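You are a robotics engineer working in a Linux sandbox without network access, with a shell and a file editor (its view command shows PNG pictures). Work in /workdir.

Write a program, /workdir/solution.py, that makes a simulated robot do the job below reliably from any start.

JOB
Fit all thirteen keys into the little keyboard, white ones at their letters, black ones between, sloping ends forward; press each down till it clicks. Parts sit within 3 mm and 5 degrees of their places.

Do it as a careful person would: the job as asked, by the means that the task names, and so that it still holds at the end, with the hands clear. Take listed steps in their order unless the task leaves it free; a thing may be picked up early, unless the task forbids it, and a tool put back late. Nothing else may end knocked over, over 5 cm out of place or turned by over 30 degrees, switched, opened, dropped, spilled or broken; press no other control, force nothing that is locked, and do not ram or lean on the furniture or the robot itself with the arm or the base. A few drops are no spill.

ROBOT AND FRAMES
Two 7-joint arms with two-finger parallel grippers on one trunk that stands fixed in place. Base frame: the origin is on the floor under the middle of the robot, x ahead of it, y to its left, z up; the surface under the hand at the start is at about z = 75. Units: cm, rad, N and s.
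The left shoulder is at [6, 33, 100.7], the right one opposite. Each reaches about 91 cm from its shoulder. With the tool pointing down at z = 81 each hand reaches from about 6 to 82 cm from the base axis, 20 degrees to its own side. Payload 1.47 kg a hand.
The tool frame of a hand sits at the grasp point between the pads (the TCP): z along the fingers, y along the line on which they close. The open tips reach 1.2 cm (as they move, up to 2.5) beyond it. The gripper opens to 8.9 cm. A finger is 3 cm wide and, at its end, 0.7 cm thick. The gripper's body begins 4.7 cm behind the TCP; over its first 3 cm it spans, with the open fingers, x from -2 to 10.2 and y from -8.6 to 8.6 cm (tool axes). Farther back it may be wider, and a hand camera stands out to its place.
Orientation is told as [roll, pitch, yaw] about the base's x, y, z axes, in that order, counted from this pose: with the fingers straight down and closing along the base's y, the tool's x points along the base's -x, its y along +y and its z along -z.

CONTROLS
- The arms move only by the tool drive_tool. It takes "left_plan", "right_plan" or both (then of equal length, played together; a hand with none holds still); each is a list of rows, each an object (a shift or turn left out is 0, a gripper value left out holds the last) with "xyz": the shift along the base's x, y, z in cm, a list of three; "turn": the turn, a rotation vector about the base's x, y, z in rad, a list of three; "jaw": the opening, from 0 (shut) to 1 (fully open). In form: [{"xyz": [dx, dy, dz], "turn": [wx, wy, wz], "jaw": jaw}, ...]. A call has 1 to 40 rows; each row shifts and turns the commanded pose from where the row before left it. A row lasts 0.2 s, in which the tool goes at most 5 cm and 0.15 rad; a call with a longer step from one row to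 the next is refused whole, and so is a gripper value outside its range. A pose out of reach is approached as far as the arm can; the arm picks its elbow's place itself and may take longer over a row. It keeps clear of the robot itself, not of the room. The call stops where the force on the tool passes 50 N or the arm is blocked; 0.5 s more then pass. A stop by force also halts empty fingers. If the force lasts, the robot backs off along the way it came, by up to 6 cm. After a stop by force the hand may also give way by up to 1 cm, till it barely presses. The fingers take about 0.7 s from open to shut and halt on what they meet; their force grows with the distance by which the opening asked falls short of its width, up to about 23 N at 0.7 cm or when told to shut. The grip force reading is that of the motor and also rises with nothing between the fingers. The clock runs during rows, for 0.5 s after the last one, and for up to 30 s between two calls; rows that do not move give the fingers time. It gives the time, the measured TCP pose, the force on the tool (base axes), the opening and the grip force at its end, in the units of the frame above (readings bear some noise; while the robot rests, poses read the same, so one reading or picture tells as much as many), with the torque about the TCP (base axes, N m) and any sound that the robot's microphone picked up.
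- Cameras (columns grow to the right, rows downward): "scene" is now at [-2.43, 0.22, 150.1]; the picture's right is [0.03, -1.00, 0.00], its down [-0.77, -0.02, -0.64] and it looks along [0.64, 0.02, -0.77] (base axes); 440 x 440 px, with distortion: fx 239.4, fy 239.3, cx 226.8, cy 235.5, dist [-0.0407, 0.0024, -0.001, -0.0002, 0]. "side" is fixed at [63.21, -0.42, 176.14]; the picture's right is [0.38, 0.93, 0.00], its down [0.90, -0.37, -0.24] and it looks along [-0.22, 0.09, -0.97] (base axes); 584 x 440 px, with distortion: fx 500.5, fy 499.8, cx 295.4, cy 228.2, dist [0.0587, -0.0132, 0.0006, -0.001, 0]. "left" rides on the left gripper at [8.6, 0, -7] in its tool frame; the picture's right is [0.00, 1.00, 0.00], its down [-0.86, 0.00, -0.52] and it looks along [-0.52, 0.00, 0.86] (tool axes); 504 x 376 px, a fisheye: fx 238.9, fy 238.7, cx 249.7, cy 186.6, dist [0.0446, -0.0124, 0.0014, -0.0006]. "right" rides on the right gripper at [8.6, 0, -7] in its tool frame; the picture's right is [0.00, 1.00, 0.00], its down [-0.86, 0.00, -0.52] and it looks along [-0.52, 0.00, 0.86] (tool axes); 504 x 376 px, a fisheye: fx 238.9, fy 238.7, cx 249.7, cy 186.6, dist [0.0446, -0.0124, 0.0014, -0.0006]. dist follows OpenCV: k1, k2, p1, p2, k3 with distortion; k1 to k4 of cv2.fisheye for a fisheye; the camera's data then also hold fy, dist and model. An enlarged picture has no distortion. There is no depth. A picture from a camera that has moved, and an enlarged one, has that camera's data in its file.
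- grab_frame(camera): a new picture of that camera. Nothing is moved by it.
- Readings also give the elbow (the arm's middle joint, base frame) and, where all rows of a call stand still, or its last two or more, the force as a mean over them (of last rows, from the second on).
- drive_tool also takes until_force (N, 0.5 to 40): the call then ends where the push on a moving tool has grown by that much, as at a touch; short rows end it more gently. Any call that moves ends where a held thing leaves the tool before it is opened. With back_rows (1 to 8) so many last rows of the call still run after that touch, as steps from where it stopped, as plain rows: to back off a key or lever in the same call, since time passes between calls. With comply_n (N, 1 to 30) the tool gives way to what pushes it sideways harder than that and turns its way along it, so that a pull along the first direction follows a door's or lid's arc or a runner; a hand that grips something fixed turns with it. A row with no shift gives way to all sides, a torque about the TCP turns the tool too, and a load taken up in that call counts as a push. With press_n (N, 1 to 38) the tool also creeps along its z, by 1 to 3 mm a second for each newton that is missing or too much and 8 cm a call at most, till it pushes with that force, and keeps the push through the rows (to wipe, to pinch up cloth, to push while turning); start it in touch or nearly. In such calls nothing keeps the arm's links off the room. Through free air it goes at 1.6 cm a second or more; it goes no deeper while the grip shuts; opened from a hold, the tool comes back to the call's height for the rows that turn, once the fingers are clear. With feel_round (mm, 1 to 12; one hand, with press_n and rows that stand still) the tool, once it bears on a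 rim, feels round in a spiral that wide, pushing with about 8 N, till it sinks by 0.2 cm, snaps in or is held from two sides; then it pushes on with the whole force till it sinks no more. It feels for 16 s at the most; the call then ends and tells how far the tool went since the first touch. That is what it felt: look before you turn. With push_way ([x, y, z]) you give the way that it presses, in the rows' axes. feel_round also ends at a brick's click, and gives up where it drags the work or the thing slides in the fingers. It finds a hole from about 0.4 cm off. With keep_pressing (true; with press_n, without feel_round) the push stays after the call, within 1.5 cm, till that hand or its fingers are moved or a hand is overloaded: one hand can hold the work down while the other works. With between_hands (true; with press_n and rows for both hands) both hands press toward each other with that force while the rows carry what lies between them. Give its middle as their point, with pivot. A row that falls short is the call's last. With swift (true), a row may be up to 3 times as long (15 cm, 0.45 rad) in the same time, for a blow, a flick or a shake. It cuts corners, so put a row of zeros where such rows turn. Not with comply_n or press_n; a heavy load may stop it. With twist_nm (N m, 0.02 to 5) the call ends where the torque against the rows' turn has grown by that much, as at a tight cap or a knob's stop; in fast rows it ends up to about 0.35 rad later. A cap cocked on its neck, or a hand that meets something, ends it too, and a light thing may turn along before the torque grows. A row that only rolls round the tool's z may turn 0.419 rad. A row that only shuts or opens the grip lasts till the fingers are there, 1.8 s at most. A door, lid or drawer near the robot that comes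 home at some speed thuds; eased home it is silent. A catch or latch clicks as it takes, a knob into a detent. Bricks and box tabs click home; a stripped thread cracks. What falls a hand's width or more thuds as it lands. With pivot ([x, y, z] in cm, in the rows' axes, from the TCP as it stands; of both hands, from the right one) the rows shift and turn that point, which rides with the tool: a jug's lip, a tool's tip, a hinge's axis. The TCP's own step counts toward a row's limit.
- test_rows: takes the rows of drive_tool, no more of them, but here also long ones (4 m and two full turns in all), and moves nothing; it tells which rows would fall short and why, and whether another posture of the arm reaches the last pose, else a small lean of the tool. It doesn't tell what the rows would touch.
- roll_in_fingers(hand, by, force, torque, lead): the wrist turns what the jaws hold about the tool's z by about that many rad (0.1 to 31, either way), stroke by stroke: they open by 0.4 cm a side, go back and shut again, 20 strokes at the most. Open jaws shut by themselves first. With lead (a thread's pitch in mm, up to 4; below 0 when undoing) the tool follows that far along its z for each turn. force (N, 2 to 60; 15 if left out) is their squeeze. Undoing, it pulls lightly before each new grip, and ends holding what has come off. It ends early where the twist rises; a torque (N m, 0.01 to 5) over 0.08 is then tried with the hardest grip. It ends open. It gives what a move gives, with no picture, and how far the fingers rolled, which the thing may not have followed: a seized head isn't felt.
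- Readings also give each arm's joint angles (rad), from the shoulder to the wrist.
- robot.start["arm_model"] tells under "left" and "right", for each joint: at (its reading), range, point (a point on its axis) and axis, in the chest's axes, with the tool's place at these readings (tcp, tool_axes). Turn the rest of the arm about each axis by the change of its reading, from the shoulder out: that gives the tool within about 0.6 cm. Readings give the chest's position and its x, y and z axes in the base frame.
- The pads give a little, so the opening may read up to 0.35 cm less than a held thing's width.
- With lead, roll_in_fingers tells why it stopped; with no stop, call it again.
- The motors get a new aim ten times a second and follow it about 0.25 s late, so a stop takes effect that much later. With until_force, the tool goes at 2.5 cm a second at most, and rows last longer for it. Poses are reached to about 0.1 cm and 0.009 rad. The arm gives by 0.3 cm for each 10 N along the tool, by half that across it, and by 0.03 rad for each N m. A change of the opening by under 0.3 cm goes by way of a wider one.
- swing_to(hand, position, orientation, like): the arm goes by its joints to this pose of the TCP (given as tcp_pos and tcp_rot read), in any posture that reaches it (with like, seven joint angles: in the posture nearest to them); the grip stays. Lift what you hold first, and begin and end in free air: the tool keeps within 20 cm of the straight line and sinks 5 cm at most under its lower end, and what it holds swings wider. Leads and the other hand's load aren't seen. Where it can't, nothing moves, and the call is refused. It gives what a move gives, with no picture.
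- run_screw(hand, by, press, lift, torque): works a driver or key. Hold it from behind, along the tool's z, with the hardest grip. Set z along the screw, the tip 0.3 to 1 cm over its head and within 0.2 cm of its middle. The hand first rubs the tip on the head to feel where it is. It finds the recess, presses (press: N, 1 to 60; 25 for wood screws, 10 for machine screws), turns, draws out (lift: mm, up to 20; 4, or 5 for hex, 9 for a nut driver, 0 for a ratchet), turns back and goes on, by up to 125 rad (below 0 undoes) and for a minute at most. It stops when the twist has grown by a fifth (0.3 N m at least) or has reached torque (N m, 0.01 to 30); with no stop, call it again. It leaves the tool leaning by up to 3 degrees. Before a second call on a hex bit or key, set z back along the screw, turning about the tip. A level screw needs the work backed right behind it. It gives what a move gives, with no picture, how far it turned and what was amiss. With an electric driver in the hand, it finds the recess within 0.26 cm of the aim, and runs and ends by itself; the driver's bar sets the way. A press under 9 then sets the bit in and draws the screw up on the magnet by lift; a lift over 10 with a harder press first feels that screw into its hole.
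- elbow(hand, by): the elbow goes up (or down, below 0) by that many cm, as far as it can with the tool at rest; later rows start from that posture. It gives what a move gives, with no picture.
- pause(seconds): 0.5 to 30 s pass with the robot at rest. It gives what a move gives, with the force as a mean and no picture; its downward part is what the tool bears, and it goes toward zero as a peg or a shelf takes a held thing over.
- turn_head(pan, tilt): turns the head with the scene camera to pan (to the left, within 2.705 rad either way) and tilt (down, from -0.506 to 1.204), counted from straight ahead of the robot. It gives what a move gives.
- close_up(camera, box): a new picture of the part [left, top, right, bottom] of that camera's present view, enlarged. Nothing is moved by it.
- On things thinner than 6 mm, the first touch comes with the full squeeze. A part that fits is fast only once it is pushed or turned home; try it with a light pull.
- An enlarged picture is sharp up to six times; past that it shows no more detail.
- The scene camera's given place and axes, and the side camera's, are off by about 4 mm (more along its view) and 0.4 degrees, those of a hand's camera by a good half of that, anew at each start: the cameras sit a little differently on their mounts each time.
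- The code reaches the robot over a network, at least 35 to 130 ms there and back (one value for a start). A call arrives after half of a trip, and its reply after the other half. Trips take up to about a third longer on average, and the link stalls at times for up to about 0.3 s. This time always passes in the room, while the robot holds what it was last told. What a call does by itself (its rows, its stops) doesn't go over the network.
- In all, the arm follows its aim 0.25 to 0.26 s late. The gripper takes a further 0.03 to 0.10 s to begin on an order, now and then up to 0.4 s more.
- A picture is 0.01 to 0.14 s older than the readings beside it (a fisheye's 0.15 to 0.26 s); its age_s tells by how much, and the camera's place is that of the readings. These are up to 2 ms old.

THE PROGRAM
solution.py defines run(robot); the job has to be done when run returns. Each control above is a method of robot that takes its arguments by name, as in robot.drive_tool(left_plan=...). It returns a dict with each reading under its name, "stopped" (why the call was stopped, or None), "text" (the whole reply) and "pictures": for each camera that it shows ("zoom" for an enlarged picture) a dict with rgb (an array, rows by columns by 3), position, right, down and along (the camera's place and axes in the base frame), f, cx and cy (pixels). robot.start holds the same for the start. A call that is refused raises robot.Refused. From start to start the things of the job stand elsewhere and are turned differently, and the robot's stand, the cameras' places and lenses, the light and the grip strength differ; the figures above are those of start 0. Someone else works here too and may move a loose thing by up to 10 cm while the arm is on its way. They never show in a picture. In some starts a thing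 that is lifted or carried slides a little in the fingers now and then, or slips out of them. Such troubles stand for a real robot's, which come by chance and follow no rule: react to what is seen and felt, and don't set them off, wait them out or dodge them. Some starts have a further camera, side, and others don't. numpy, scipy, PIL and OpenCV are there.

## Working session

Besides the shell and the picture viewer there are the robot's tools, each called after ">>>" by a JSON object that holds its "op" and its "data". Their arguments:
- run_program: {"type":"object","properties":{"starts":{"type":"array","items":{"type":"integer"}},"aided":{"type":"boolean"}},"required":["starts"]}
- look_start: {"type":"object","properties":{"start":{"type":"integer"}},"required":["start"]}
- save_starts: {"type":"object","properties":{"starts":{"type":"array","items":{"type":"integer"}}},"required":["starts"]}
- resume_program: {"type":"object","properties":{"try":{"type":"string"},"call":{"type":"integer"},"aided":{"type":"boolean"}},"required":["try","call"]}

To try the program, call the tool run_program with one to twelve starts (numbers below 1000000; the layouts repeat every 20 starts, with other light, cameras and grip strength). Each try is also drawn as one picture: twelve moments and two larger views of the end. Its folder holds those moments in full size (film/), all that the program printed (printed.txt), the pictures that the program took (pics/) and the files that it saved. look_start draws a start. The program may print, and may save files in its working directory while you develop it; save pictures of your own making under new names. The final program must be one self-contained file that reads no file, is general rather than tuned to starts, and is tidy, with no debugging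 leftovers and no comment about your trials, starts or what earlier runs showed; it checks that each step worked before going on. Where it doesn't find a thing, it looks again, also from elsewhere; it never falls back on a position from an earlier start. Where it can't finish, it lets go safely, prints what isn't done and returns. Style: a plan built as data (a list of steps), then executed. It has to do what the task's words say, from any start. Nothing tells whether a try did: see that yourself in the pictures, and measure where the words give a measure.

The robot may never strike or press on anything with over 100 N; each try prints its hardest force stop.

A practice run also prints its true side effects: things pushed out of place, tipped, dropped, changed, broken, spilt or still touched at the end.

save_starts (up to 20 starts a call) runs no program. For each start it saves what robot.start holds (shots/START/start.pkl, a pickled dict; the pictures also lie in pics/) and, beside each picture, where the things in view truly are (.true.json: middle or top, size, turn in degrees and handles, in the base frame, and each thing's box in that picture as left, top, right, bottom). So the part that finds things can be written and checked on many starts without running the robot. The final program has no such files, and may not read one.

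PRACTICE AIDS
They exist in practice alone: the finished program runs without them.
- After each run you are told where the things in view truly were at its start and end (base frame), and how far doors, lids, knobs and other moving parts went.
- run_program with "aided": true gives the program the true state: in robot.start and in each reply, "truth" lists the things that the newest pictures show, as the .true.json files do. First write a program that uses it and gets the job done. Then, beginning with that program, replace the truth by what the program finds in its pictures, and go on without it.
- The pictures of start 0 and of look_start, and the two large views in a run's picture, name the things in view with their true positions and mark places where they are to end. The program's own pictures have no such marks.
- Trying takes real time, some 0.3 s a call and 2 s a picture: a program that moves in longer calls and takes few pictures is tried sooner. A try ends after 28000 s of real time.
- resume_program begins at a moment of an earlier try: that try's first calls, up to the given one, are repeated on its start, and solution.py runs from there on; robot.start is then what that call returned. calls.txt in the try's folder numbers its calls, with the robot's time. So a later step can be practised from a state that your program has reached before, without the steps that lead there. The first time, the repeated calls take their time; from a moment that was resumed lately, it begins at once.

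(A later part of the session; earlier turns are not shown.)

```bash
cd /workdir && ls && ls dev runs && cat dev/mk.sh dev/build.sh dev/devhook.py && cat dev/p1_model.py
```

```text
ba1.py
dev
edge0.py
explib.py
fitb.py
fitkb.py
fitkb2.py
fitunder.py
fitw.py
fix0.npy
geo.py
kin.py
letters.py
mont.py
pics
runs
shots
solution.py
start0
sweep.py
truth_tab.py
view
dev:
M0.npy
build.sh
devhook.py
explore5.py
mk.sh
p1_model.py
p2_view.py
p3_spot.py
p4_hand.py
p5_job.py
sol.py
t2.py
t3.py
t4.py
t5.py
t_kb.py
tl.py

runs:
002_start1
003_start0
004_start0
005_start0
#!/bin/bash
cd /workdir/dev && ./build.sh && python3 -c "import sol" && cat sol.py devhook.py > ../solution.py && echo built $(wc -l < sol.py)
#!/bin/bash
cd /workdir/dev && cat p[0-9]_*.py > sol.py


# ---- development hooks (not part of the final program)
import pickle as _pk, time as _tm, sys as _sys, traceback as _tb
np.set_printoptions(precision=2, suppress=True, linewidth=200)
_LOG = open('log.txt', 'w'); _S = {'job': None, 'n': 0, 't': 0, 'calls': 0}
def _log(*a): print(f"[{_S['calls']:3d} {_S['t']:5.1f}]", *a, file=_LOG, flush=True)
def _p6(T): return np.r_[T[:3, 3], 100 * Rotation.from_matrix(T[:3, :3]).as_rotvec()]
def _caller(k=2):
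    names = []; f = _sys._getframe(k)
    while f and len(names) < 3:
        if not f.f_code.co_name.startswith(('_', '<')): names.append(f.f_code.co_name)
        f = f.f_back
    return '<'.join(names)
class _Rec:
    def __init__(s, r): s._r = r; s.start = r.start; s.Refused = r.Refused
    def __getattr__(s, name):
        def _call(**kw):
            rep = getattr(s._r, name)(**kw); _S['calls'] += 1
            if 'time' in rep: _S['t'] = rep['time']
            if name in ('grab_frame', 'close_up'):
                j = _S['job']; _S['n'] += 1; h = j.hands.get(kw['camera'])
                st = dict(pic=list(rep['pictures'].values())[0], where=_caller(), keyboard=j.keyboard, seated=set(j.seated), loose=dict(j.loose), board=j.board, hand=kw['camera'])
                if h: st.update(tool=h.tool, opening=h.opening, mount=h.mount, note=h.note, hold=h.hold)
                _pk.dump(st, open(f"v{_S['n']:03d}.pkl", 'wb')); _log('  pic', _S['n'], kw.get('box', ''), st['where'])
            elif name == 'test_rows': _log('  test', rep['text'][:200])
            else:
                for h in ('left', 'right'):
                    if h + '_plan' in kw or kw.get('hand') == h:
                        ex = [l[:90] for l in rep['text'].split('\n') if l and not l.startswith(('time', 'left_', 'right_', 'chest', 'head ', 'left joints allow', 'right joints allow'))]
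                        _log(' ', h[0], _caller(3), len(kw.get(h + '_plan', [])), rep[h + '_tcp_pos'], rep[h + '_tcp_rot'], 'F', rep[h + '_wrist_force'], 'T', rep[h + '_wrist_torque'], 'w', rep[h + '_gripper_width'], 'q7', rep[h + '_joint angles'][6], 'el', round(rep[h + '_elbow'][2]), *ex)
            return rep
        return _call
_refine, _read_key, _init, _run = refine, read_key, Job.__init__, run
def refine(views, shape, guess, *a, **k):
    T, s = _refine(views, shape, guess, *a, **k); c = _caller()
    if not c.startswith(('read_key', 'sight', 'tumb')): _log('  fit', c, 'body' if len(shape.planes) > 3 else 'key', round(s, 2), _p6(inverse(guess) @ T))
    return T, s
def read_key(views, note, *a, **k):
    r = _read_key(views, note, *a, **k); c = _caller()
    if c.startswith('inspect') and r[0][0] > 0.6: _log('  read', note, [round(x[0], 2) for x in r], _p6(r[0][1])[[0, 1, 2, 5]])
    return r
def _init2(s, robot): _init(s, robot); _S['job'] = s
Job.__init__ = _init2
def _wrap(action):
    def _w(job, *a):
        _log('STEP', action.__name__, *a)
        try: action(job, *a)
        except Trouble as e: _log('TROUBLE', e); raise
        if action.__name__ == 'calibrate': _log('mount', _p6(job.hands[a[0]].mount), 'kb', carry(job.keyboard, (0, 8.5, 0)))
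        if action.__name__ == 'survey': _log({n: _p6(bar_of(n, T))[[0, 1, 5]].round(1).tolist() for n, T in job.loose.items()})
    _w.__name__ = action.__name__
    return _w
PLAN = [(_wrap(a), *r) for a, *r in PLAN]
def run(robot):
    t = _tm.time()
    try: _run(_Rec(robot))
    except Exception: _tb.print_exc(file=_sys.stdout)
    print('robot time', _S['t'], 'calls', _S['calls'], 'pics', _S['n'], 'real', round(_tm.time() - t), 'cpu', round(_tm.process_time()))
"""Fit the thirteen keys into the little keyboard and press each one down till it clicks.

The hand cameras find the keyboard and the keys by matching models of them to the pictures. Each
key is gripped from above, measured again in the fingers together with the keyboard, lowered onto
its two pegs, let go and pressed home with the shut fingertips. Units: cm, rad, N.
"""
import copy
import itertools

import cv2
import numpy as np
from scipy import ndimage
from scipy.optimize import linear_sum_assignment
from scipy.spatial.transform import Rotation


# ------------------------------------------------------------------------------------------ poses

def pose(shift=(0, 0, 0), turn=(0, 0, 0)):
    """A 4 x 4 pose from a shift and a rotation vector."""
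    matrix = np.eye(4)
    matrix[:3, :3] = cv2.Rodrigues(np.array(turn, float))[0]
    matrix[:3, 3] = shift
    return matrix


def level(x, y, z, yaw):
    return pose((x, y, z), (0, 0, yaw))


def lifted(matrix, height):
    return pose((0, 0, height)) @ matrix


def carry(matrix, points):
    return np.asarray(points, float) @ matrix[:3, :3].T + matrix[:3, 3]


def inverse(matrix):
    return np.linalg.inv(matrix)


def turn_between(start, end):
    return Rotation.from_matrix(end[:3, :3] @ start[:3, :3].T).as_rotvec()


def unit(vectors):
    return vectors / np.linalg.norm(vectors, axis=-1, keepdims=True)


def wrapped(angle):
    return (angle + np.pi) % (2 * np.pi) - np.pi


# ----------------------------------------------------------------------------------------- models
# Keyboard axes: x from its middle to the player's right, y backward from the front of the white
# keys, z up from the board. A key's axes are alike, from the front of its base, in line with its
# rear socket.

IVORY, EBONY, INK = (205, 198, 180), (28, 26, 26), (70, 68, 68)
CASE, FELT, CIRCUIT, CONTACT = (58, 57, 57), (112, 52, 54), (58, 104, 70), (135, 133, 133)
BOARD, GRIPPER = (80, 98, 122), (60, 58, 52)

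PITCH = 2.35
NOTES = ['C', 'C#', 'D', 'D#', 'E', 'F', 'F#', 'G', 'G#', 'A', 'A#', 'B', 'high C']
WHITES = [note for note in NOTES if '#' not in note]
BLACKS = [note for note in NOTES if '#' in note]
LANES = np.array([3 / 5] * 5 + [4 / 7] * 7 + [1]) * PITCH
LANE_WIDTH = dict(zip(NOTES, LANES))
LANE_X = dict(zip(NOTES, np.cumsum(LANES) - LANES / 2 - 4 * PITCH))
HEAD_X = {note: (i - 3.5) * PITCH for i, note in enumerate(WHITES)}
SEAT_Z, PEG_TOP, CHEEK_TOP, WHITE_TOP, HOUSING_TOP = 2.1, 3.2, 3.2, 3.9, 4.1
CASE_OUTLINE = (-11.2, 11.2, -2.0, 19.0)
KEY_LETTER_Y, KEY_LETTER_SIZE = 1.215, 1.07

# Outlines of the printed letters in hundredths of a cm; further outlines are holes.
LETTERS = {
    'C': [[-21, 52, -36, 44, -46, 33, -50, 24, -53, 7, -50, -22, -39, -39, -22, -50, -9, -53, 12, -53,
           28, -48, 43, -35, 48, -23, 29, -16, 23, -25, 11, -34, -10, -34, -21, -25, -27, -15, -29, 0,
           -26, 19, -15, 33, -2, 37, 13, 35, 24, 26, 27, 20, 48, 27, 41, 39, 25, 51, -3, 54]],
    'D': [[-51, 54, -51, -54, 6, -53, 29, -43, 43, -26, 48, -11, 47, 18, 36, 38, 19, 50, 2, 54],
          [-26, 36, -1, 36, 15, 27, 23, 10, 23, -8, 16, -24, 2, -35, -26, -36]],
    'E': [[-46, 53, -46, -53, 43, -53, 43, -37, -22, -37, -22, -8, 36, -8, 36, 10, -22, 10, -22, 37,
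           40, 37, 40, 53]],
    'F': [[40, 53, -40, 53, -40, -53, -17, -53, -17, -14, 38, -14, 38, 3, -17, 3, -17, 36, 40, 36]],
    'G': [[-14, 53, -35, 45, -51, 26, -55, 8, -55, -8, -51, -26, -34, -46, -15, -53, 8, -54, 35, -46,
           50, -35, 50, 3, 2, 3, 2, -14, 28, -14, 28, -27, 14, -35, 3, -37, -12, -35, -21, -29, -28, -19,
           -31, -8, -31, 9, -27, 22, -16, 33, -9, 36, 7, 36, 16, 32, 26, 21, 47, 28, 36, 43, 24, 50, 4, 54]],
    'A': [[-15, 53, -55, -53, -31, -53, -21, -27, 18, -27, 27, -53, 51, -53, 12, 53],
          [-2, 33, 13, -10, -17, -10]],
    'B': [[-47, 52, -47, -53, 17, -54, 39, -46, 49, -31, 49, -18, 41, -5, 27, 1, 42, 17, 42, 34, 37, 43,
           28, 49, 17, 52],
          [-24, -8, 14, -8, 23, -14, 26, -25, 20, -34, 13, -37, -24, -37],
          [-24, 36, 13, 35, 19, 27, 19, 18, 8, 10, -24, 10]],
}


class Shape:
    """Convex blocks and flat marks, with points along the edges that a camera can measure."""

    def __init__(self):
        self.planes = np.zeros((0, 10, 4))   # per block: outward normals and offsets of its faces
        self.colours = np.zeros((0, 3))      # per block
        self.corners = np.zeros((0, 3))
        self.edges = np.zeros((0, 4, 3))     # point, tangent, normals of the near and far face
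        self.owners = np.zeros(0, int)       # the block of each edge point, -1 on a mark
        self.signs = np.zeros(0)             # 1 where the inner side is the lighter, else -1
        self.patches = []                    # outlines and colours as seen from above

    def add_block(self, rings, colour, traced=None):
        """Stack rectangles (left, right, front, back, z). Edges to measure: 'all', 'top' or none."""
        corners = np.array([[(x0, y0, z), (x1, y0, z), (x1, y1, z), (x0, y1, z)]
                            for x0, x1, y0, y1, z in rings], float).reshape(-1, 3)
        top = len(corners) - 4
        faces = [(top, top + 1, top + 2, top + 3), (3, 2, 1, 0)]
        faces += [(k + i, k + (i + 1) % 4, k + 4 + (i + 1) % 4, k + 4 + i)
                  for k in range(0, top, 4) for i in range(4)]
        quads = corners[np.array(faces)]
        normals = unit(np.cross(quads[:, 2] - quads[:, 0], quads[:, 3] - quads[:, 1]))
        planes = np.c_[normals, (normals * quads[:, 0]).sum(1)]
        sides = {(face[i - 1], face[i]): k for k, face in enumerate(faces) for i in range(4)}
        for (a, b), k in sides.items():
            if traced == 'all' or (traced == 'top' and k == 0):
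                self.trace(corners[a], corners[b], normals[k], normals[sides[b, a]], len(self.planes), colour)
        self.planes = np.r_[self.planes, [np.resize(planes, (10, 4))]]
        self.colours = np.r_[self.colours, [colour]]
        self.corners = np.r_[self.corners, corners]
        self.patches.append(([np.c_[corners[:4, :2], corners[top:, 2]]], colour))

    def add_box(self, x0, x1, y0, y1, z0, z1, colour, traced=None):
        self.add_block([(x0, x1, y0, y1, z0), (x0, x1, y0, y1, z1)], colour, traced)

    def add_mark(self, outlines, centre, colour):
        """A flat mark that faces up; its outlines run with the mark on their left."""
        outlines = [np.c_[outline, np.zeros(len(outline))] + centre for outline in outlines]
        for outline in outlines:
            for start, end in zip(outline, np.roll(outline, -1, axis=0)):
                self.trace(start, end, (0, 0, 1), (0, 0, -1), -1, colour)
        self.patches.append((outlines, colour))

    def add_letter(self, letter, centre, size, colour):
        self.add_mark([np.reshape(outline, (-1, 2)) * size / 100 for outline in LETTERS[letter]], centre, colour)

    def trace(self, start, end, near, far, owner, colour):
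        length = np.linalg.norm(end - start)
        count = int(length / 0.17) if length < 2.5 else int(length / 0.25)
        shares = (np.arange(count) + 0.75) / (count + 0.5)
        points = [(start + (end - start) * share, (end - start) / length, near, far) for share in shares]
        self.edges = np.r_[self.edges, np.reshape(points, (-1, 4, 3))]
        self.owners = np.r_[self.owners, [owner] * count].astype(int)
        self.signs = np.r_[self.signs, [1 if min(colour) > 100 else -1] * count]

    def depths(self, origin, rays):
        """How far each ray runs to each block; infinite where it misses."""
        normals = self.planes[..., :3].reshape(-1, 3).astype(np.float32)
        slopes = normals @ rays.T.astype(np.float32)
        gaps = (self.planes[..., 3].ravel() - normals @ origin).astype(np.float32)
        steps = (gaps[:, None] / np.where(slopes == 0, 1e-9, slopes)).reshape(len(self.planes), 10, len(rays))
        entering = slopes.reshape(steps.shape) < 0
        enter = np.where(entering, steps, -np.inf).max(1)
        leave = np.where(entering, np.inf, steps).min(1)
        return np.where((enter < leave) & (leave > 0), enter, np.inf).T

    def plan_view(self, bounds, step, ground):
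        """A picture from above, x to the right and y downward."""
        x0, x1, y0, y1 = bounds
        size = (round((x1 - x0) / step), round((y1 - y0) / step))
        picture = np.full((size[1] * 4, size[0] * 4, 3), ground, np.uint8)
        for outlines, colour in sorted(self.patches, key=lambda patch: patch[0][0][0, 2]):
            cv2.fillPoly(picture, [np.round((outline[:, :2] - (x0, y0)) * 4 / step - 0.5).astype(np.int32)
                                   for outline in outlines], colour)
        return cv2.resize(picture, size, interpolation=cv2.INTER_AREA).astype(np.float32)


def add_key(shape, note, origin=(0, 0, 0), traced='all'):
    x, y, z = origin
    if note in BLACKS:
        shape.add_block([(x - 0.62, x + 0.62, y, y + 9.05, z), (x - 0.62, x + 0.62, y, y + 9.05, z + 1.7),
                         (x - 0.515, x + 0.515, y + 0.5, y + 9.05, z + 2.9)], EBONY, traced)
    else:
        head, half = x + HEAD_X[note] - LANE_X[note], LANE_WIDTH[note] / 2 - 0.05
        shape.add_box(head - 1.125, head + 1.125, y, y + 4.8, z, z + 1.8, IVORY, traced)
        shape.add_box(x - half, x + half, y + 4.7, y + 14, z, z + 1.8, IVORY, traced)
        shape.add_letter(note[-1], (head, y + KEY_LETTER_Y, z + 1.81), KEY_LETTER_SIZE, INK)
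    return shape


def seat(note):
    """Where a key belongs, in the keyboard's axes."""
    return pose((LANE_X[note], 4.975 if note in BLACKS else 0, SEAT_Z))


def keyboard_shape(seated):
    shape = Shape()
    left, right, front, back = CASE_OUTLINE
    shape.add_box(left, right, front, back, 0, 1.8, CASE)
    shape.add_box(left, -9.5, -0.1, 14.2, 1.8, CHEEK_TOP, CASE)
    shape.add_box(9.5, right, -0.1, 14.2, 1.8, CHEEK_TOP, CASE)
    shape.add_box(left, right, 14.2, back, 1.8, HOUSING_TOP, CASE)
    shape.add_box(-9.4, 9.4, 1.3, 2.7, 1.8, SEAT_Z, FELT)
    shape.add_box(-9.4, 9.4, 7.8, 11.0, 1.8, 1.9, CIRCUIT)
    circle = 0.45 * np.array([(np.cos(a), np.sin(a)) for a in np.arange(12) * np.pi / 6])
    for note in WHITES:
        shape.add_letter(note[-1], (HEAD_X[note], -0.93, 1.83), 1.0, IVORY)
    for note in NOTES:
        if note in seated:
            add_key(shape, note, seat(note)[:3, 3], 'top' if note in WHITES else None)
            continue
        shape.patches.append(([np.c_[circle + (LANE_X[note], 9.4), np.full(12, 2.0)]], CONTACT))
        for x, y in ((HEAD_X[note], 2.0) if note in WHITES else (LANE_X[note], 6.2), (LANE_X[note], 12.8)):
            shank = (x - 0.3, x + 0.3, y - 0.4, y + 0.4)
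            shape.add_block([(*shank, SEAT_Z), (*shank, PEG_TOP - 0.24),
                             (x - 0.18, x + 0.18, y - 0.28, y + 0.28, PEG_TOP)], IVORY, 'all')
    return shape


TIP, FINGER_WIDTH, FINGER_THICKNESS, FULL_OPENING = 2.47, 3.0, 0.7, 8.9


def gripper_shape(opening):
    """What the gripper hides from its own camera, in the tool's axes."""
    shape = Shape()
    for side in (1, -1):
        shape.add_box(-1.6, 1.6, *sorted(side * (opening / 2 + np.array([0.06, 0.9]))), -1, TIP + 0.1, GRIPPER)
        shape.add_box(-1.9, 1.9, *sorted(side * (opening / 2 + np.array([0.06, 2.4]))), -2.5, 0.2, GRIPPER)
        shape.add_box(-1.9, 1.9, *sorted(side * (opening / 2 + np.array([0.06, 7.0]))), -6, -2.0, GRIPPER)
    shape.add_box(-2, 2.6, -7, 7, -9, -4.2, GRIPPER)
    return shape


KEY_SHAPES = {note: add_key(Shape(), note) for note in NOTES}
```

```bash
cd /workdir && cat dev/p2_view.py dev/p3_spot.py
```

```text
# ----------------------------------------------------------------------------------------- seeing

class View:
    """A picture with its camera; `mount` corrects the camera's given place."""

    def __init__(self, picture, mount=np.eye(4), clutter=()):
        self.rgb = picture['rgb'].astype(np.float32)
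        axes = np.array([picture['right'], picture['down'], picture['along']], float).T
        self.given = pose(picture['position'], Rotation.from_matrix(axes).as_rotvec())
        self.camera = self.given @ mount
        self.focal = np.array([picture['f'], picture.get('fy', picture['f'])])
        self.centre = np.array([picture['cx'], picture['cy']])
        self.lens = picture.get('dist')
        self.fisheye = picture.get('model') == 'fisheye'
        self.clutter = list(clutter)         # (shape, pose) of the camera's own gripper

    def project(self, points, camera=None):
        camera = self.camera if camera is None else camera
        local = (points - camera[:3, 3]) @ camera[:3, :3]
        radius = np.hypot(local[..., 0], local[..., 1]) + 1e-9
        angle = np.arctan2(radius, local[..., 2])
        if self.fisheye:
            spread = angle * np.polyval([*self.lens[::-1], 1], angle ** 2)
        else:
            spread = np.tan(np.minimum(angle, 1.4))
            if self.lens is not None:
                spread = spread * np.polyval([self.lens[1], self.lens[0], 1], np.minimum(spread, 1.6) ** 2)
        return local[..., :2] * (spread / radius)[..., None] * self.focal + self.centre

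    def shows(self, pixels, margin):
        inside = ((pixels >= margin) & (pixels <= np.array(self.rgb.shape[1::-1]) - 1 - margin)).all(-1)
        if self.fisheye:
            inside &= np.linalg.norm((pixels - self.centre) / self.focal, axis=-1) < 1.05
        return inside

    def sample(self, pixels):
        pixels = pixels.astype(np.float32)
        return cv2.remap(self.rgb, pixels[..., 0], pixels[..., 1], cv2.INTER_LINEAR, borderMode=cv2.BORDER_REPLICATE)

    def rectified(self, frame, bounds, step):
        """The plane z = 0 of a frame as from above (like Shape.plan_view), and where it is in view."""
        x0, x1, y0, y1 = bounds
        x, y = np.meshgrid(x0 + step * (np.arange(round((x1 - x0) / step)) + 0.5),
                           y0 + step * (np.arange(round((y1 - y0) / step)) + 0.5))
        pixels = self.project(carry(frame, np.stack([x, y, 0 * x], -1)))
        return self.sample(pixels), self.shows(pixels, 0)

    def outline(self, shape, placed, others, camera):
        """The edge points of a shape that should show, clear of what stands before or behind them."""
        eye = carry(inverse(placed), camera[:3, 3])
        sight = shape.edges[:, 0] - eye
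        chosen = np.flatnonzero(((sight * shape.edges[:, 2]).sum(1) < 0) & ((sight * shape.edges[:, 3]).sum(1) > 0))
        chosen = chosen[self.shows(self.project(carry(placed, shape.edges[chosen, 0]), camera), 5)]
        count, owners = len(chosen), shape.owners[chosen]
        distance = np.linalg.norm(sight[chosen], axis=1)
        ahead = sight[chosen] / distance[:, None]
        aside = unit(np.cross(ahead, shape.edges[chosen, 1])) * 2.5 / self.focal[0]
        rays = np.r_[ahead - aside, ahead + aside] @ placed[:3, :3].T
        scene = [(shape, placed), *others, *self.clutter]
        depths = np.hstack([part.depths(carry(inverse(at), camera[:3, 3]), rays @ at[:3, :3]) for part, at in scene])
        colours = np.vstack([part.colours for part, _ in scene])
        inner, outer = depths[:count], depths[count:]
        solid = np.flatnonzero(owners >= 0)
        inner[solid, owners[solid]] = outer[solid, owners[solid]] = np.inf
        hidden = np.minimum(inner.min(1), outer.min(1)) < distance - 0.4
        blends = np.isfinite(outer.min(1)) & (colours[outer.argmin(1)] == colours[owners]).all(1) & (owners >= 0)
        return chosen[~hidden & ~blends]

    def find_edges(self, shape, chosen, placed, camera, reach):
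        """Search across each edge, `reach` cm to either side: pixels, normals and contrast found."""
        points = carry(placed, shape.edges[chosen, 0])
        pixels = self.project(points, camera)
        along = unit(self.project(points + 0.01 * shape.edges[chosen, 1] @ placed[:3, :3].T, camera) - pixels)
        normals = np.c_[-along[:, 1], along[:, 0]]
        span = np.maximum(reach * self.focal[0] / np.linalg.norm(points - camera[:3, 3], axis=1), 1.5)
        steps = np.arange(-np.ceil(span.max()) - 2, np.ceil(span.max()) + 2.25, 0.5)
        across = pixels[:, None] + steps[:, None] * normals[:, None]
        profiles = sum(self.sample(across + shift * along[:, None]) for shift in (-1, 0, 1)) / 3
        inner, outer, steps = profiles[:, :-4], profiles[:, 4:], steps[2:-2]
        rise = shape.signs[chosen, None, None] * (inner - outer)
        strength = (rise / ((inner + outer) / 2 + 40) ** 0.5).max(2)
        favoured = strength * np.maximum(1 - 0.5 * (steps / span[:, None]) ** 2, 0) * (np.abs(steps) <= span[:, None])
        near = np.clip(favoured.argmax(1), 2, len(steps) - 3)[:, None] + np.arange(-2, 3)
        peak = np.maximum(np.take_along_axis(strength, near, 1), 0)
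        weights = (peak - peak.min(1, keepdims=True)) + 1e-6
        offsets = (weights * steps[near]).sum(1) / weights.sum(1)
        return pixels + offsets[:, None] * normals, normals, peak[:, 2]


MIN_EDGE = 0.45


def adjust(views, shape, arrange, spread, reaches, others=()):
    """Fit parameters, zero at first and expected within `spread`, so that a shape matches the views.

    arrange(x, view) gives the poses of the camera and of the shape. Returns the parameters and
    the support: the share of the shape's visible edges that the pictures bear out.
    """
    spread = np.array(spread, float)
    x = np.zeros(len(spread))
    for reach in reaches:
        matches, expected = [], 0
        for view in views:
            camera, placed = arrange(x, view)
            chosen = view.outline(shape, placed, others, camera)
            expected += len(chosen)
            if len(chosen):
                pixels, normals, contrast = view.find_edges(shape, chosen, placed, camera, reach)
                sharp = contrast > MIN_EDGE
                matches.append((view, shape.edges[chosen[sharp], 0], pixels[sharp], normals[sharp]))
        if expected < 15:
            return x, 0.0

        def misses(x):
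            parts = []
            for view, points, pixels, normals in matches:
                camera, placed = arrange(x, view)
                parts.append(((view.project(carry(placed, points), camera) - pixels) * normals).sum(1))
            return np.concatenate(parts)

        miss = misses(x)
        slopes = np.array([misses(x + step) - miss for step in np.diag(spread * 1e-3)]).T * 1e3
        change = np.zeros(len(x))
        for tolerance in np.geomspace(max(20 * reach, 1), max(4 * reach, 0.7), 6):
            weights = 1 / (1 + ((miss + slopes @ change) / tolerance) ** 2)
            weighted = slopes.T * weights
            change = -np.linalg.solve(weighted @ slopes + np.eye(len(x)), weighted @ miss + x / spread)
        x = x + change * spread
    allowed = np.concatenate([np.full(len(points), max(1.2, view.focal[0] / 250)) for view, points, _, _ in matches])
    return x, float((np.abs(misses(x)) < allowed).sum() / expected)


def refine(views, shape, guess, spread, reaches, others=()):
    """Fit a shape's pose; `spread` is the doubt in shift and turn about its middle, in its axes."""
    middle = pose((shape.corners.min(0) + shape.corners.max(0)) / 2)
    free = np.flatnonzero(spread)

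    def moved(x):
        full = np.zeros(6)
        full[free] = x
        return guess @ middle @ pose(full[:3], full[3:]) @ inverse(middle)

    x, support = adjust(views, shape, lambda x, view: (view.camera, moved(x)), np.array(spread)[free], reaches, others)
    return moved(x), support


def tints(rgb):
    """Brightness and two colour contrasts, all unchanged by exposure."""
    red, green, blue = np.log(rgb + 12).transpose(2, 0, 1)
    return np.dstack([(red + green + blue) / 3, 2.5 * (red - green), 1.5 * (blue - (red + green) / 2)])


def turned_frames(frame, radius, step, angles):
    """For each angle: a frame turned about z, and the warp of a square plan view into it."""
    middle = radius / step - 0.5
    for angle in angles:
        yield frame @ level(0, 0, 0, angle), cv2.getRotationMatrix2D((middle, middle), np.degrees(angle), 1)


def spot_keyboard(view, shape, around, radius):
    """The best match of the keyboard's plan view within `radius` of a point on the board."""
    step, (left, right, front, back) = 0.35, CASE_OUTLINE
    bounds = (left - 1, right + 1, front - 1, back + 1)
    template = cv2.GaussianBlur(tints(shape.plan_view(bounds, step, BOARD)), (0, 0), 0.8)
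    radius = step * round((radius + 13) / step)
    frame = pose(np.add(around, (0, 0, 2.4)))
    picture, shown = view.rectified(frame, (-radius, radius, -radius, radius), step)
    picture[~shown] = picture[shown].mean(0) if shown.any() else 0
    picture = cv2.GaussianBlur(tints(picture), (0, 0), 0.6)
    best = (0.0, frame)
    for turned, warp in turned_frames(frame, radius, step, np.radians(np.arange(0, 360, 3))):
        image = cv2.warpAffine(picture, warp, picture.shape[:2], borderMode=cv2.BORDER_REFLECT)
        _, score, _, (column, row) = cv2.minMaxLoc(cv2.matchTemplate(image, template, cv2.TM_CCOEFF_NORMED))
        if score > best[0]:
            best = (score, turned @ pose((column * step - radius - bounds[0], row * step - radius - bounds[2], -2.4)))
    return best


def middle_of(shape):
    return (shape.corners.min(0) + shape.corners.max(0)) / 2


def footprint(shape, placed):
    return cv2.convexHull(carry(placed, shape.corners)[:, :2].astype(np.float32))


def rectangle(placed, x0, x1, y0, y1):
    return carry(placed, [(x0, y0, 0), (x1, y0, 0), (x1, y1, 0), (x0, y1, 0)])[:, :2].astype(np.float32)


def depth_inside(polygon, point):
    """How far a point lies inside a polygon; below zero outside."""
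    return cv2.pointPolygonTest(polygon, (float(point[0]), float(point[1])), True)


def overlap(first, second):
    return cv2.intersectConvexConvex(first, second)[0]


def board_colour(view, frame, bounds):
    """The colour of the board close round a rectangle, or None where too little of it shows."""
    picture, shown = view.rectified(frame, np.add(bounds, (-4, 4, -4, 4)), 0.25)
    shown[16:-16, 16:-16] = False
    if shown.sum() < 100:
        return None
    blueness = tints(cv2.blur(picture, (3, 3)))[..., 2][shown]
    colours = picture[shown][blueness >= np.percentile(blueness, 60)]
    return np.median(colours[colours[:, 2] >= np.median(colours[:, 2])], axis=0)


def board_points(view, keyboard):
    """Points of the board-coloured area on which the keyboard stands."""
    step, radius, ground = 0.5, 60, board_colour(view, keyboard, CASE_OUTLINE)
    if ground is None:
        return np.zeros((0, 2))
    frame = keyboard @ pose((0, np.mean(CASE_OUTLINE[2:]), 0))
    picture, shown = view.rectified(frame, (-radius, radius, -radius, radius), step)
    unlike = np.abs(tints(picture) - tints(ground[None, None]))
    alike = shown & (unlike[..., 0] < 0.6) & (np.hypot(unlike[..., 1], unlike[..., 2]) < 0.25)
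    labels, _ = ndimage.label(ndimage.binary_opening(alike, np.ones((3, 3))))
    near = slice(int((radius - 16) / step), int((radius + 16) / step))
    rows, columns = np.nonzero((labels > 0) & np.isin(labels, labels[near, near]))
    return carry(frame, np.c_[(columns + 0.5) * step - radius, (rows + 0.5) * step - radius, 0 * rows])[:, :2]


def likeness(rgb, white, ground):
    """From 0 to 1, how much each pixel looks like a white or a black key; shadows keep the board's tint."""
    rgb = cv2.GaussianBlur(rgb, (0, 0), 0.8)
    if white:
        return np.clip((rgb[..., :2].min(2) / ground[0] - 1.25) / 0.6, 0, 1).astype(np.float32)
    tinted = np.linalg.norm((tints(rgb) - tints(ground[None, None]))[..., 1:], axis=2) / 0.3 - 0.3
    dark = (0.55 - rgb[..., 2] / ground[2]) / 0.15
    light = (rgb[..., 0] / ground[0] - 1.0) / 0.5
    return (np.clip(np.maximum(tinted, dark), 0, 1) * np.clip(1 - light, 0, 1)).astype(np.float32)


def shadowless(view, ground):
    """A copy of a view in which black keys are dark and the board is light, in shadow too."""
    toned = copy.copy(view)
    toned.rgb = np.repeat(90 - 60 * likeness(view.rgb, False, ground)[..., None], 3, 2)
    return toned


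def spot_bars(view, frame, radius, white, ground):
    """Level frames at light or dark bars as long as a key, with y along the bar, clearest first."""
    step, length = 0.25, 13.75 if white else 9.75
    picture, shown = view.rectified(lifted(frame, 1.7), (-radius, radius, -radius, radius), step)
    value = likeness(picture, white, ground) * shown
    angles = np.radians(np.arange(0, 180, 3))
    scores = []
    for _, warp in turned_frames(frame, radius, step, angles):
        core = cv2.GaussianBlur(cv2.warpAffine(value, warp, value.shape), (0, 0), 1.3)
        flanks = [np.min([np.roll(core, side * gap, 1) for gap in (6, 8, 10)], 0) for side in (1, -1)]
        bar = cv2.blur(core - np.maximum(*flanks), (1, int(length / step)))
        scores.append(cv2.warpAffine(bar, warp, value.shape, flags=cv2.INTER_LINEAR | cv2.WARP_INVERSE_MAP))
    best, which = np.max(scores, 0), np.argmax(scores, 0)
    rows, columns = np.nonzero((best == ndimage.maximum_filter(best, 7)) & (best > 0.4))
    return [frame @ level((column + 0.5) * step - radius, (row + 0.5) * step - radius, 0, angles[which[row, column]])
            for row, column in sorted(zip(rows, columns), key=lambda at: -best[at])]


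def match_top(view, note, placed, bounds, slack, step):
    """Match part of a white key's plan view within `slack`: the score and the shifted pose."""
    template = KEY_SHAPES[note].plan_view(bounds, step, BOARD)[..., 0]
    wider = np.add(bounds, (-slack[0], slack[0], -slack[1], slack[1]))
    picture, _ = view.rectified(placed @ pose((0, 0, 1.8)), wider, step)
    scores = cv2.matchTemplate(picture[..., 0], cv2.GaussianBlur(template, (0, 0), 0.8), cv2.TM_CCOEFF_NORMED)
    _, score, _, (column, row) = cv2.minMaxLoc(scores)
    return score, placed @ pose((column * step - slack[0], row * step - slack[1], 0))


def letter_score(view, note, placed):
    x = HEAD_X[note] - LANE_X[note]
    return match_top(view, note, placed, (x - 0.75, x + 0.75, KEY_LETTER_Y - 0.8, KEY_LETTER_Y + 0.8),
                     (0.15, 0.15), 0.05)[0]


def end_support(views, shape, placed, others=()):
    """The support of the edges that run across a key, at the end where it is the weaker."""
    borne = [[], []]
    for view in views:
        chosen = view.outline(shape, placed, others, view.camera)
        chosen = chosen[np.abs(shape.edges[chosen, 1, 1]) < 0.5]
        if len(chosen):
            pixels, normals, contrast = view.find_edges(shape, chosen, placed, view.camera, 0.25)
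            points = carry(placed, shape.edges[chosen, 0])
            scale = view.focal[0] / np.linalg.norm(points - view.camera[:3, 3], axis=1)
            miss = ((view.project(points) - pixels) * normals).sum(1) / np.maximum(0.1 * scale, 1.2)
            for good, y in zip((contrast > MIN_EDGE) * np.exp(-miss ** 2 / 2), shape.edges[chosen, 0, 1]):
                borne[int(y > middle_of(shape)[1])].append(good)
    return min(np.mean(end) if end else 0.0 for end in borne)


def read_key(views, note, bar, others=(), height_doubt=0.03):
    """Fit one key to a bar both ways round: (score, pose) for each, the better first."""
    shape = KEY_SHAPES[note]
    spread = (0.5, 0.5, height_doubt, 0, 0, 0.06)
    results = []
    for yaw in (0, np.pi):
        guess = bar @ level(0, 0, 0, yaw) @ pose((0, -middle_of(shape)[1], 0))
        if note in WHITES:
            _, guess = match_top(views[-1], note, guess, (-2, 2, -0.6, 14.6), (1.0, 1.5), 0.1)
            placed, support = refine(views, shape, guess, spread, (0.3, 0.15, 0.1), others)
            results.append(((support + letter_score(views[-1], note, placed)) / 2, placed))
        else:
            placed, support = refine(views, shape, guess, spread, (0.9, 0.5, 0.25, 0.15), others)
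            results.append(((support + end_support(views, shape, placed, others)) / 2, placed))
    return sorted(results, key=lambda result: -result[0])
```

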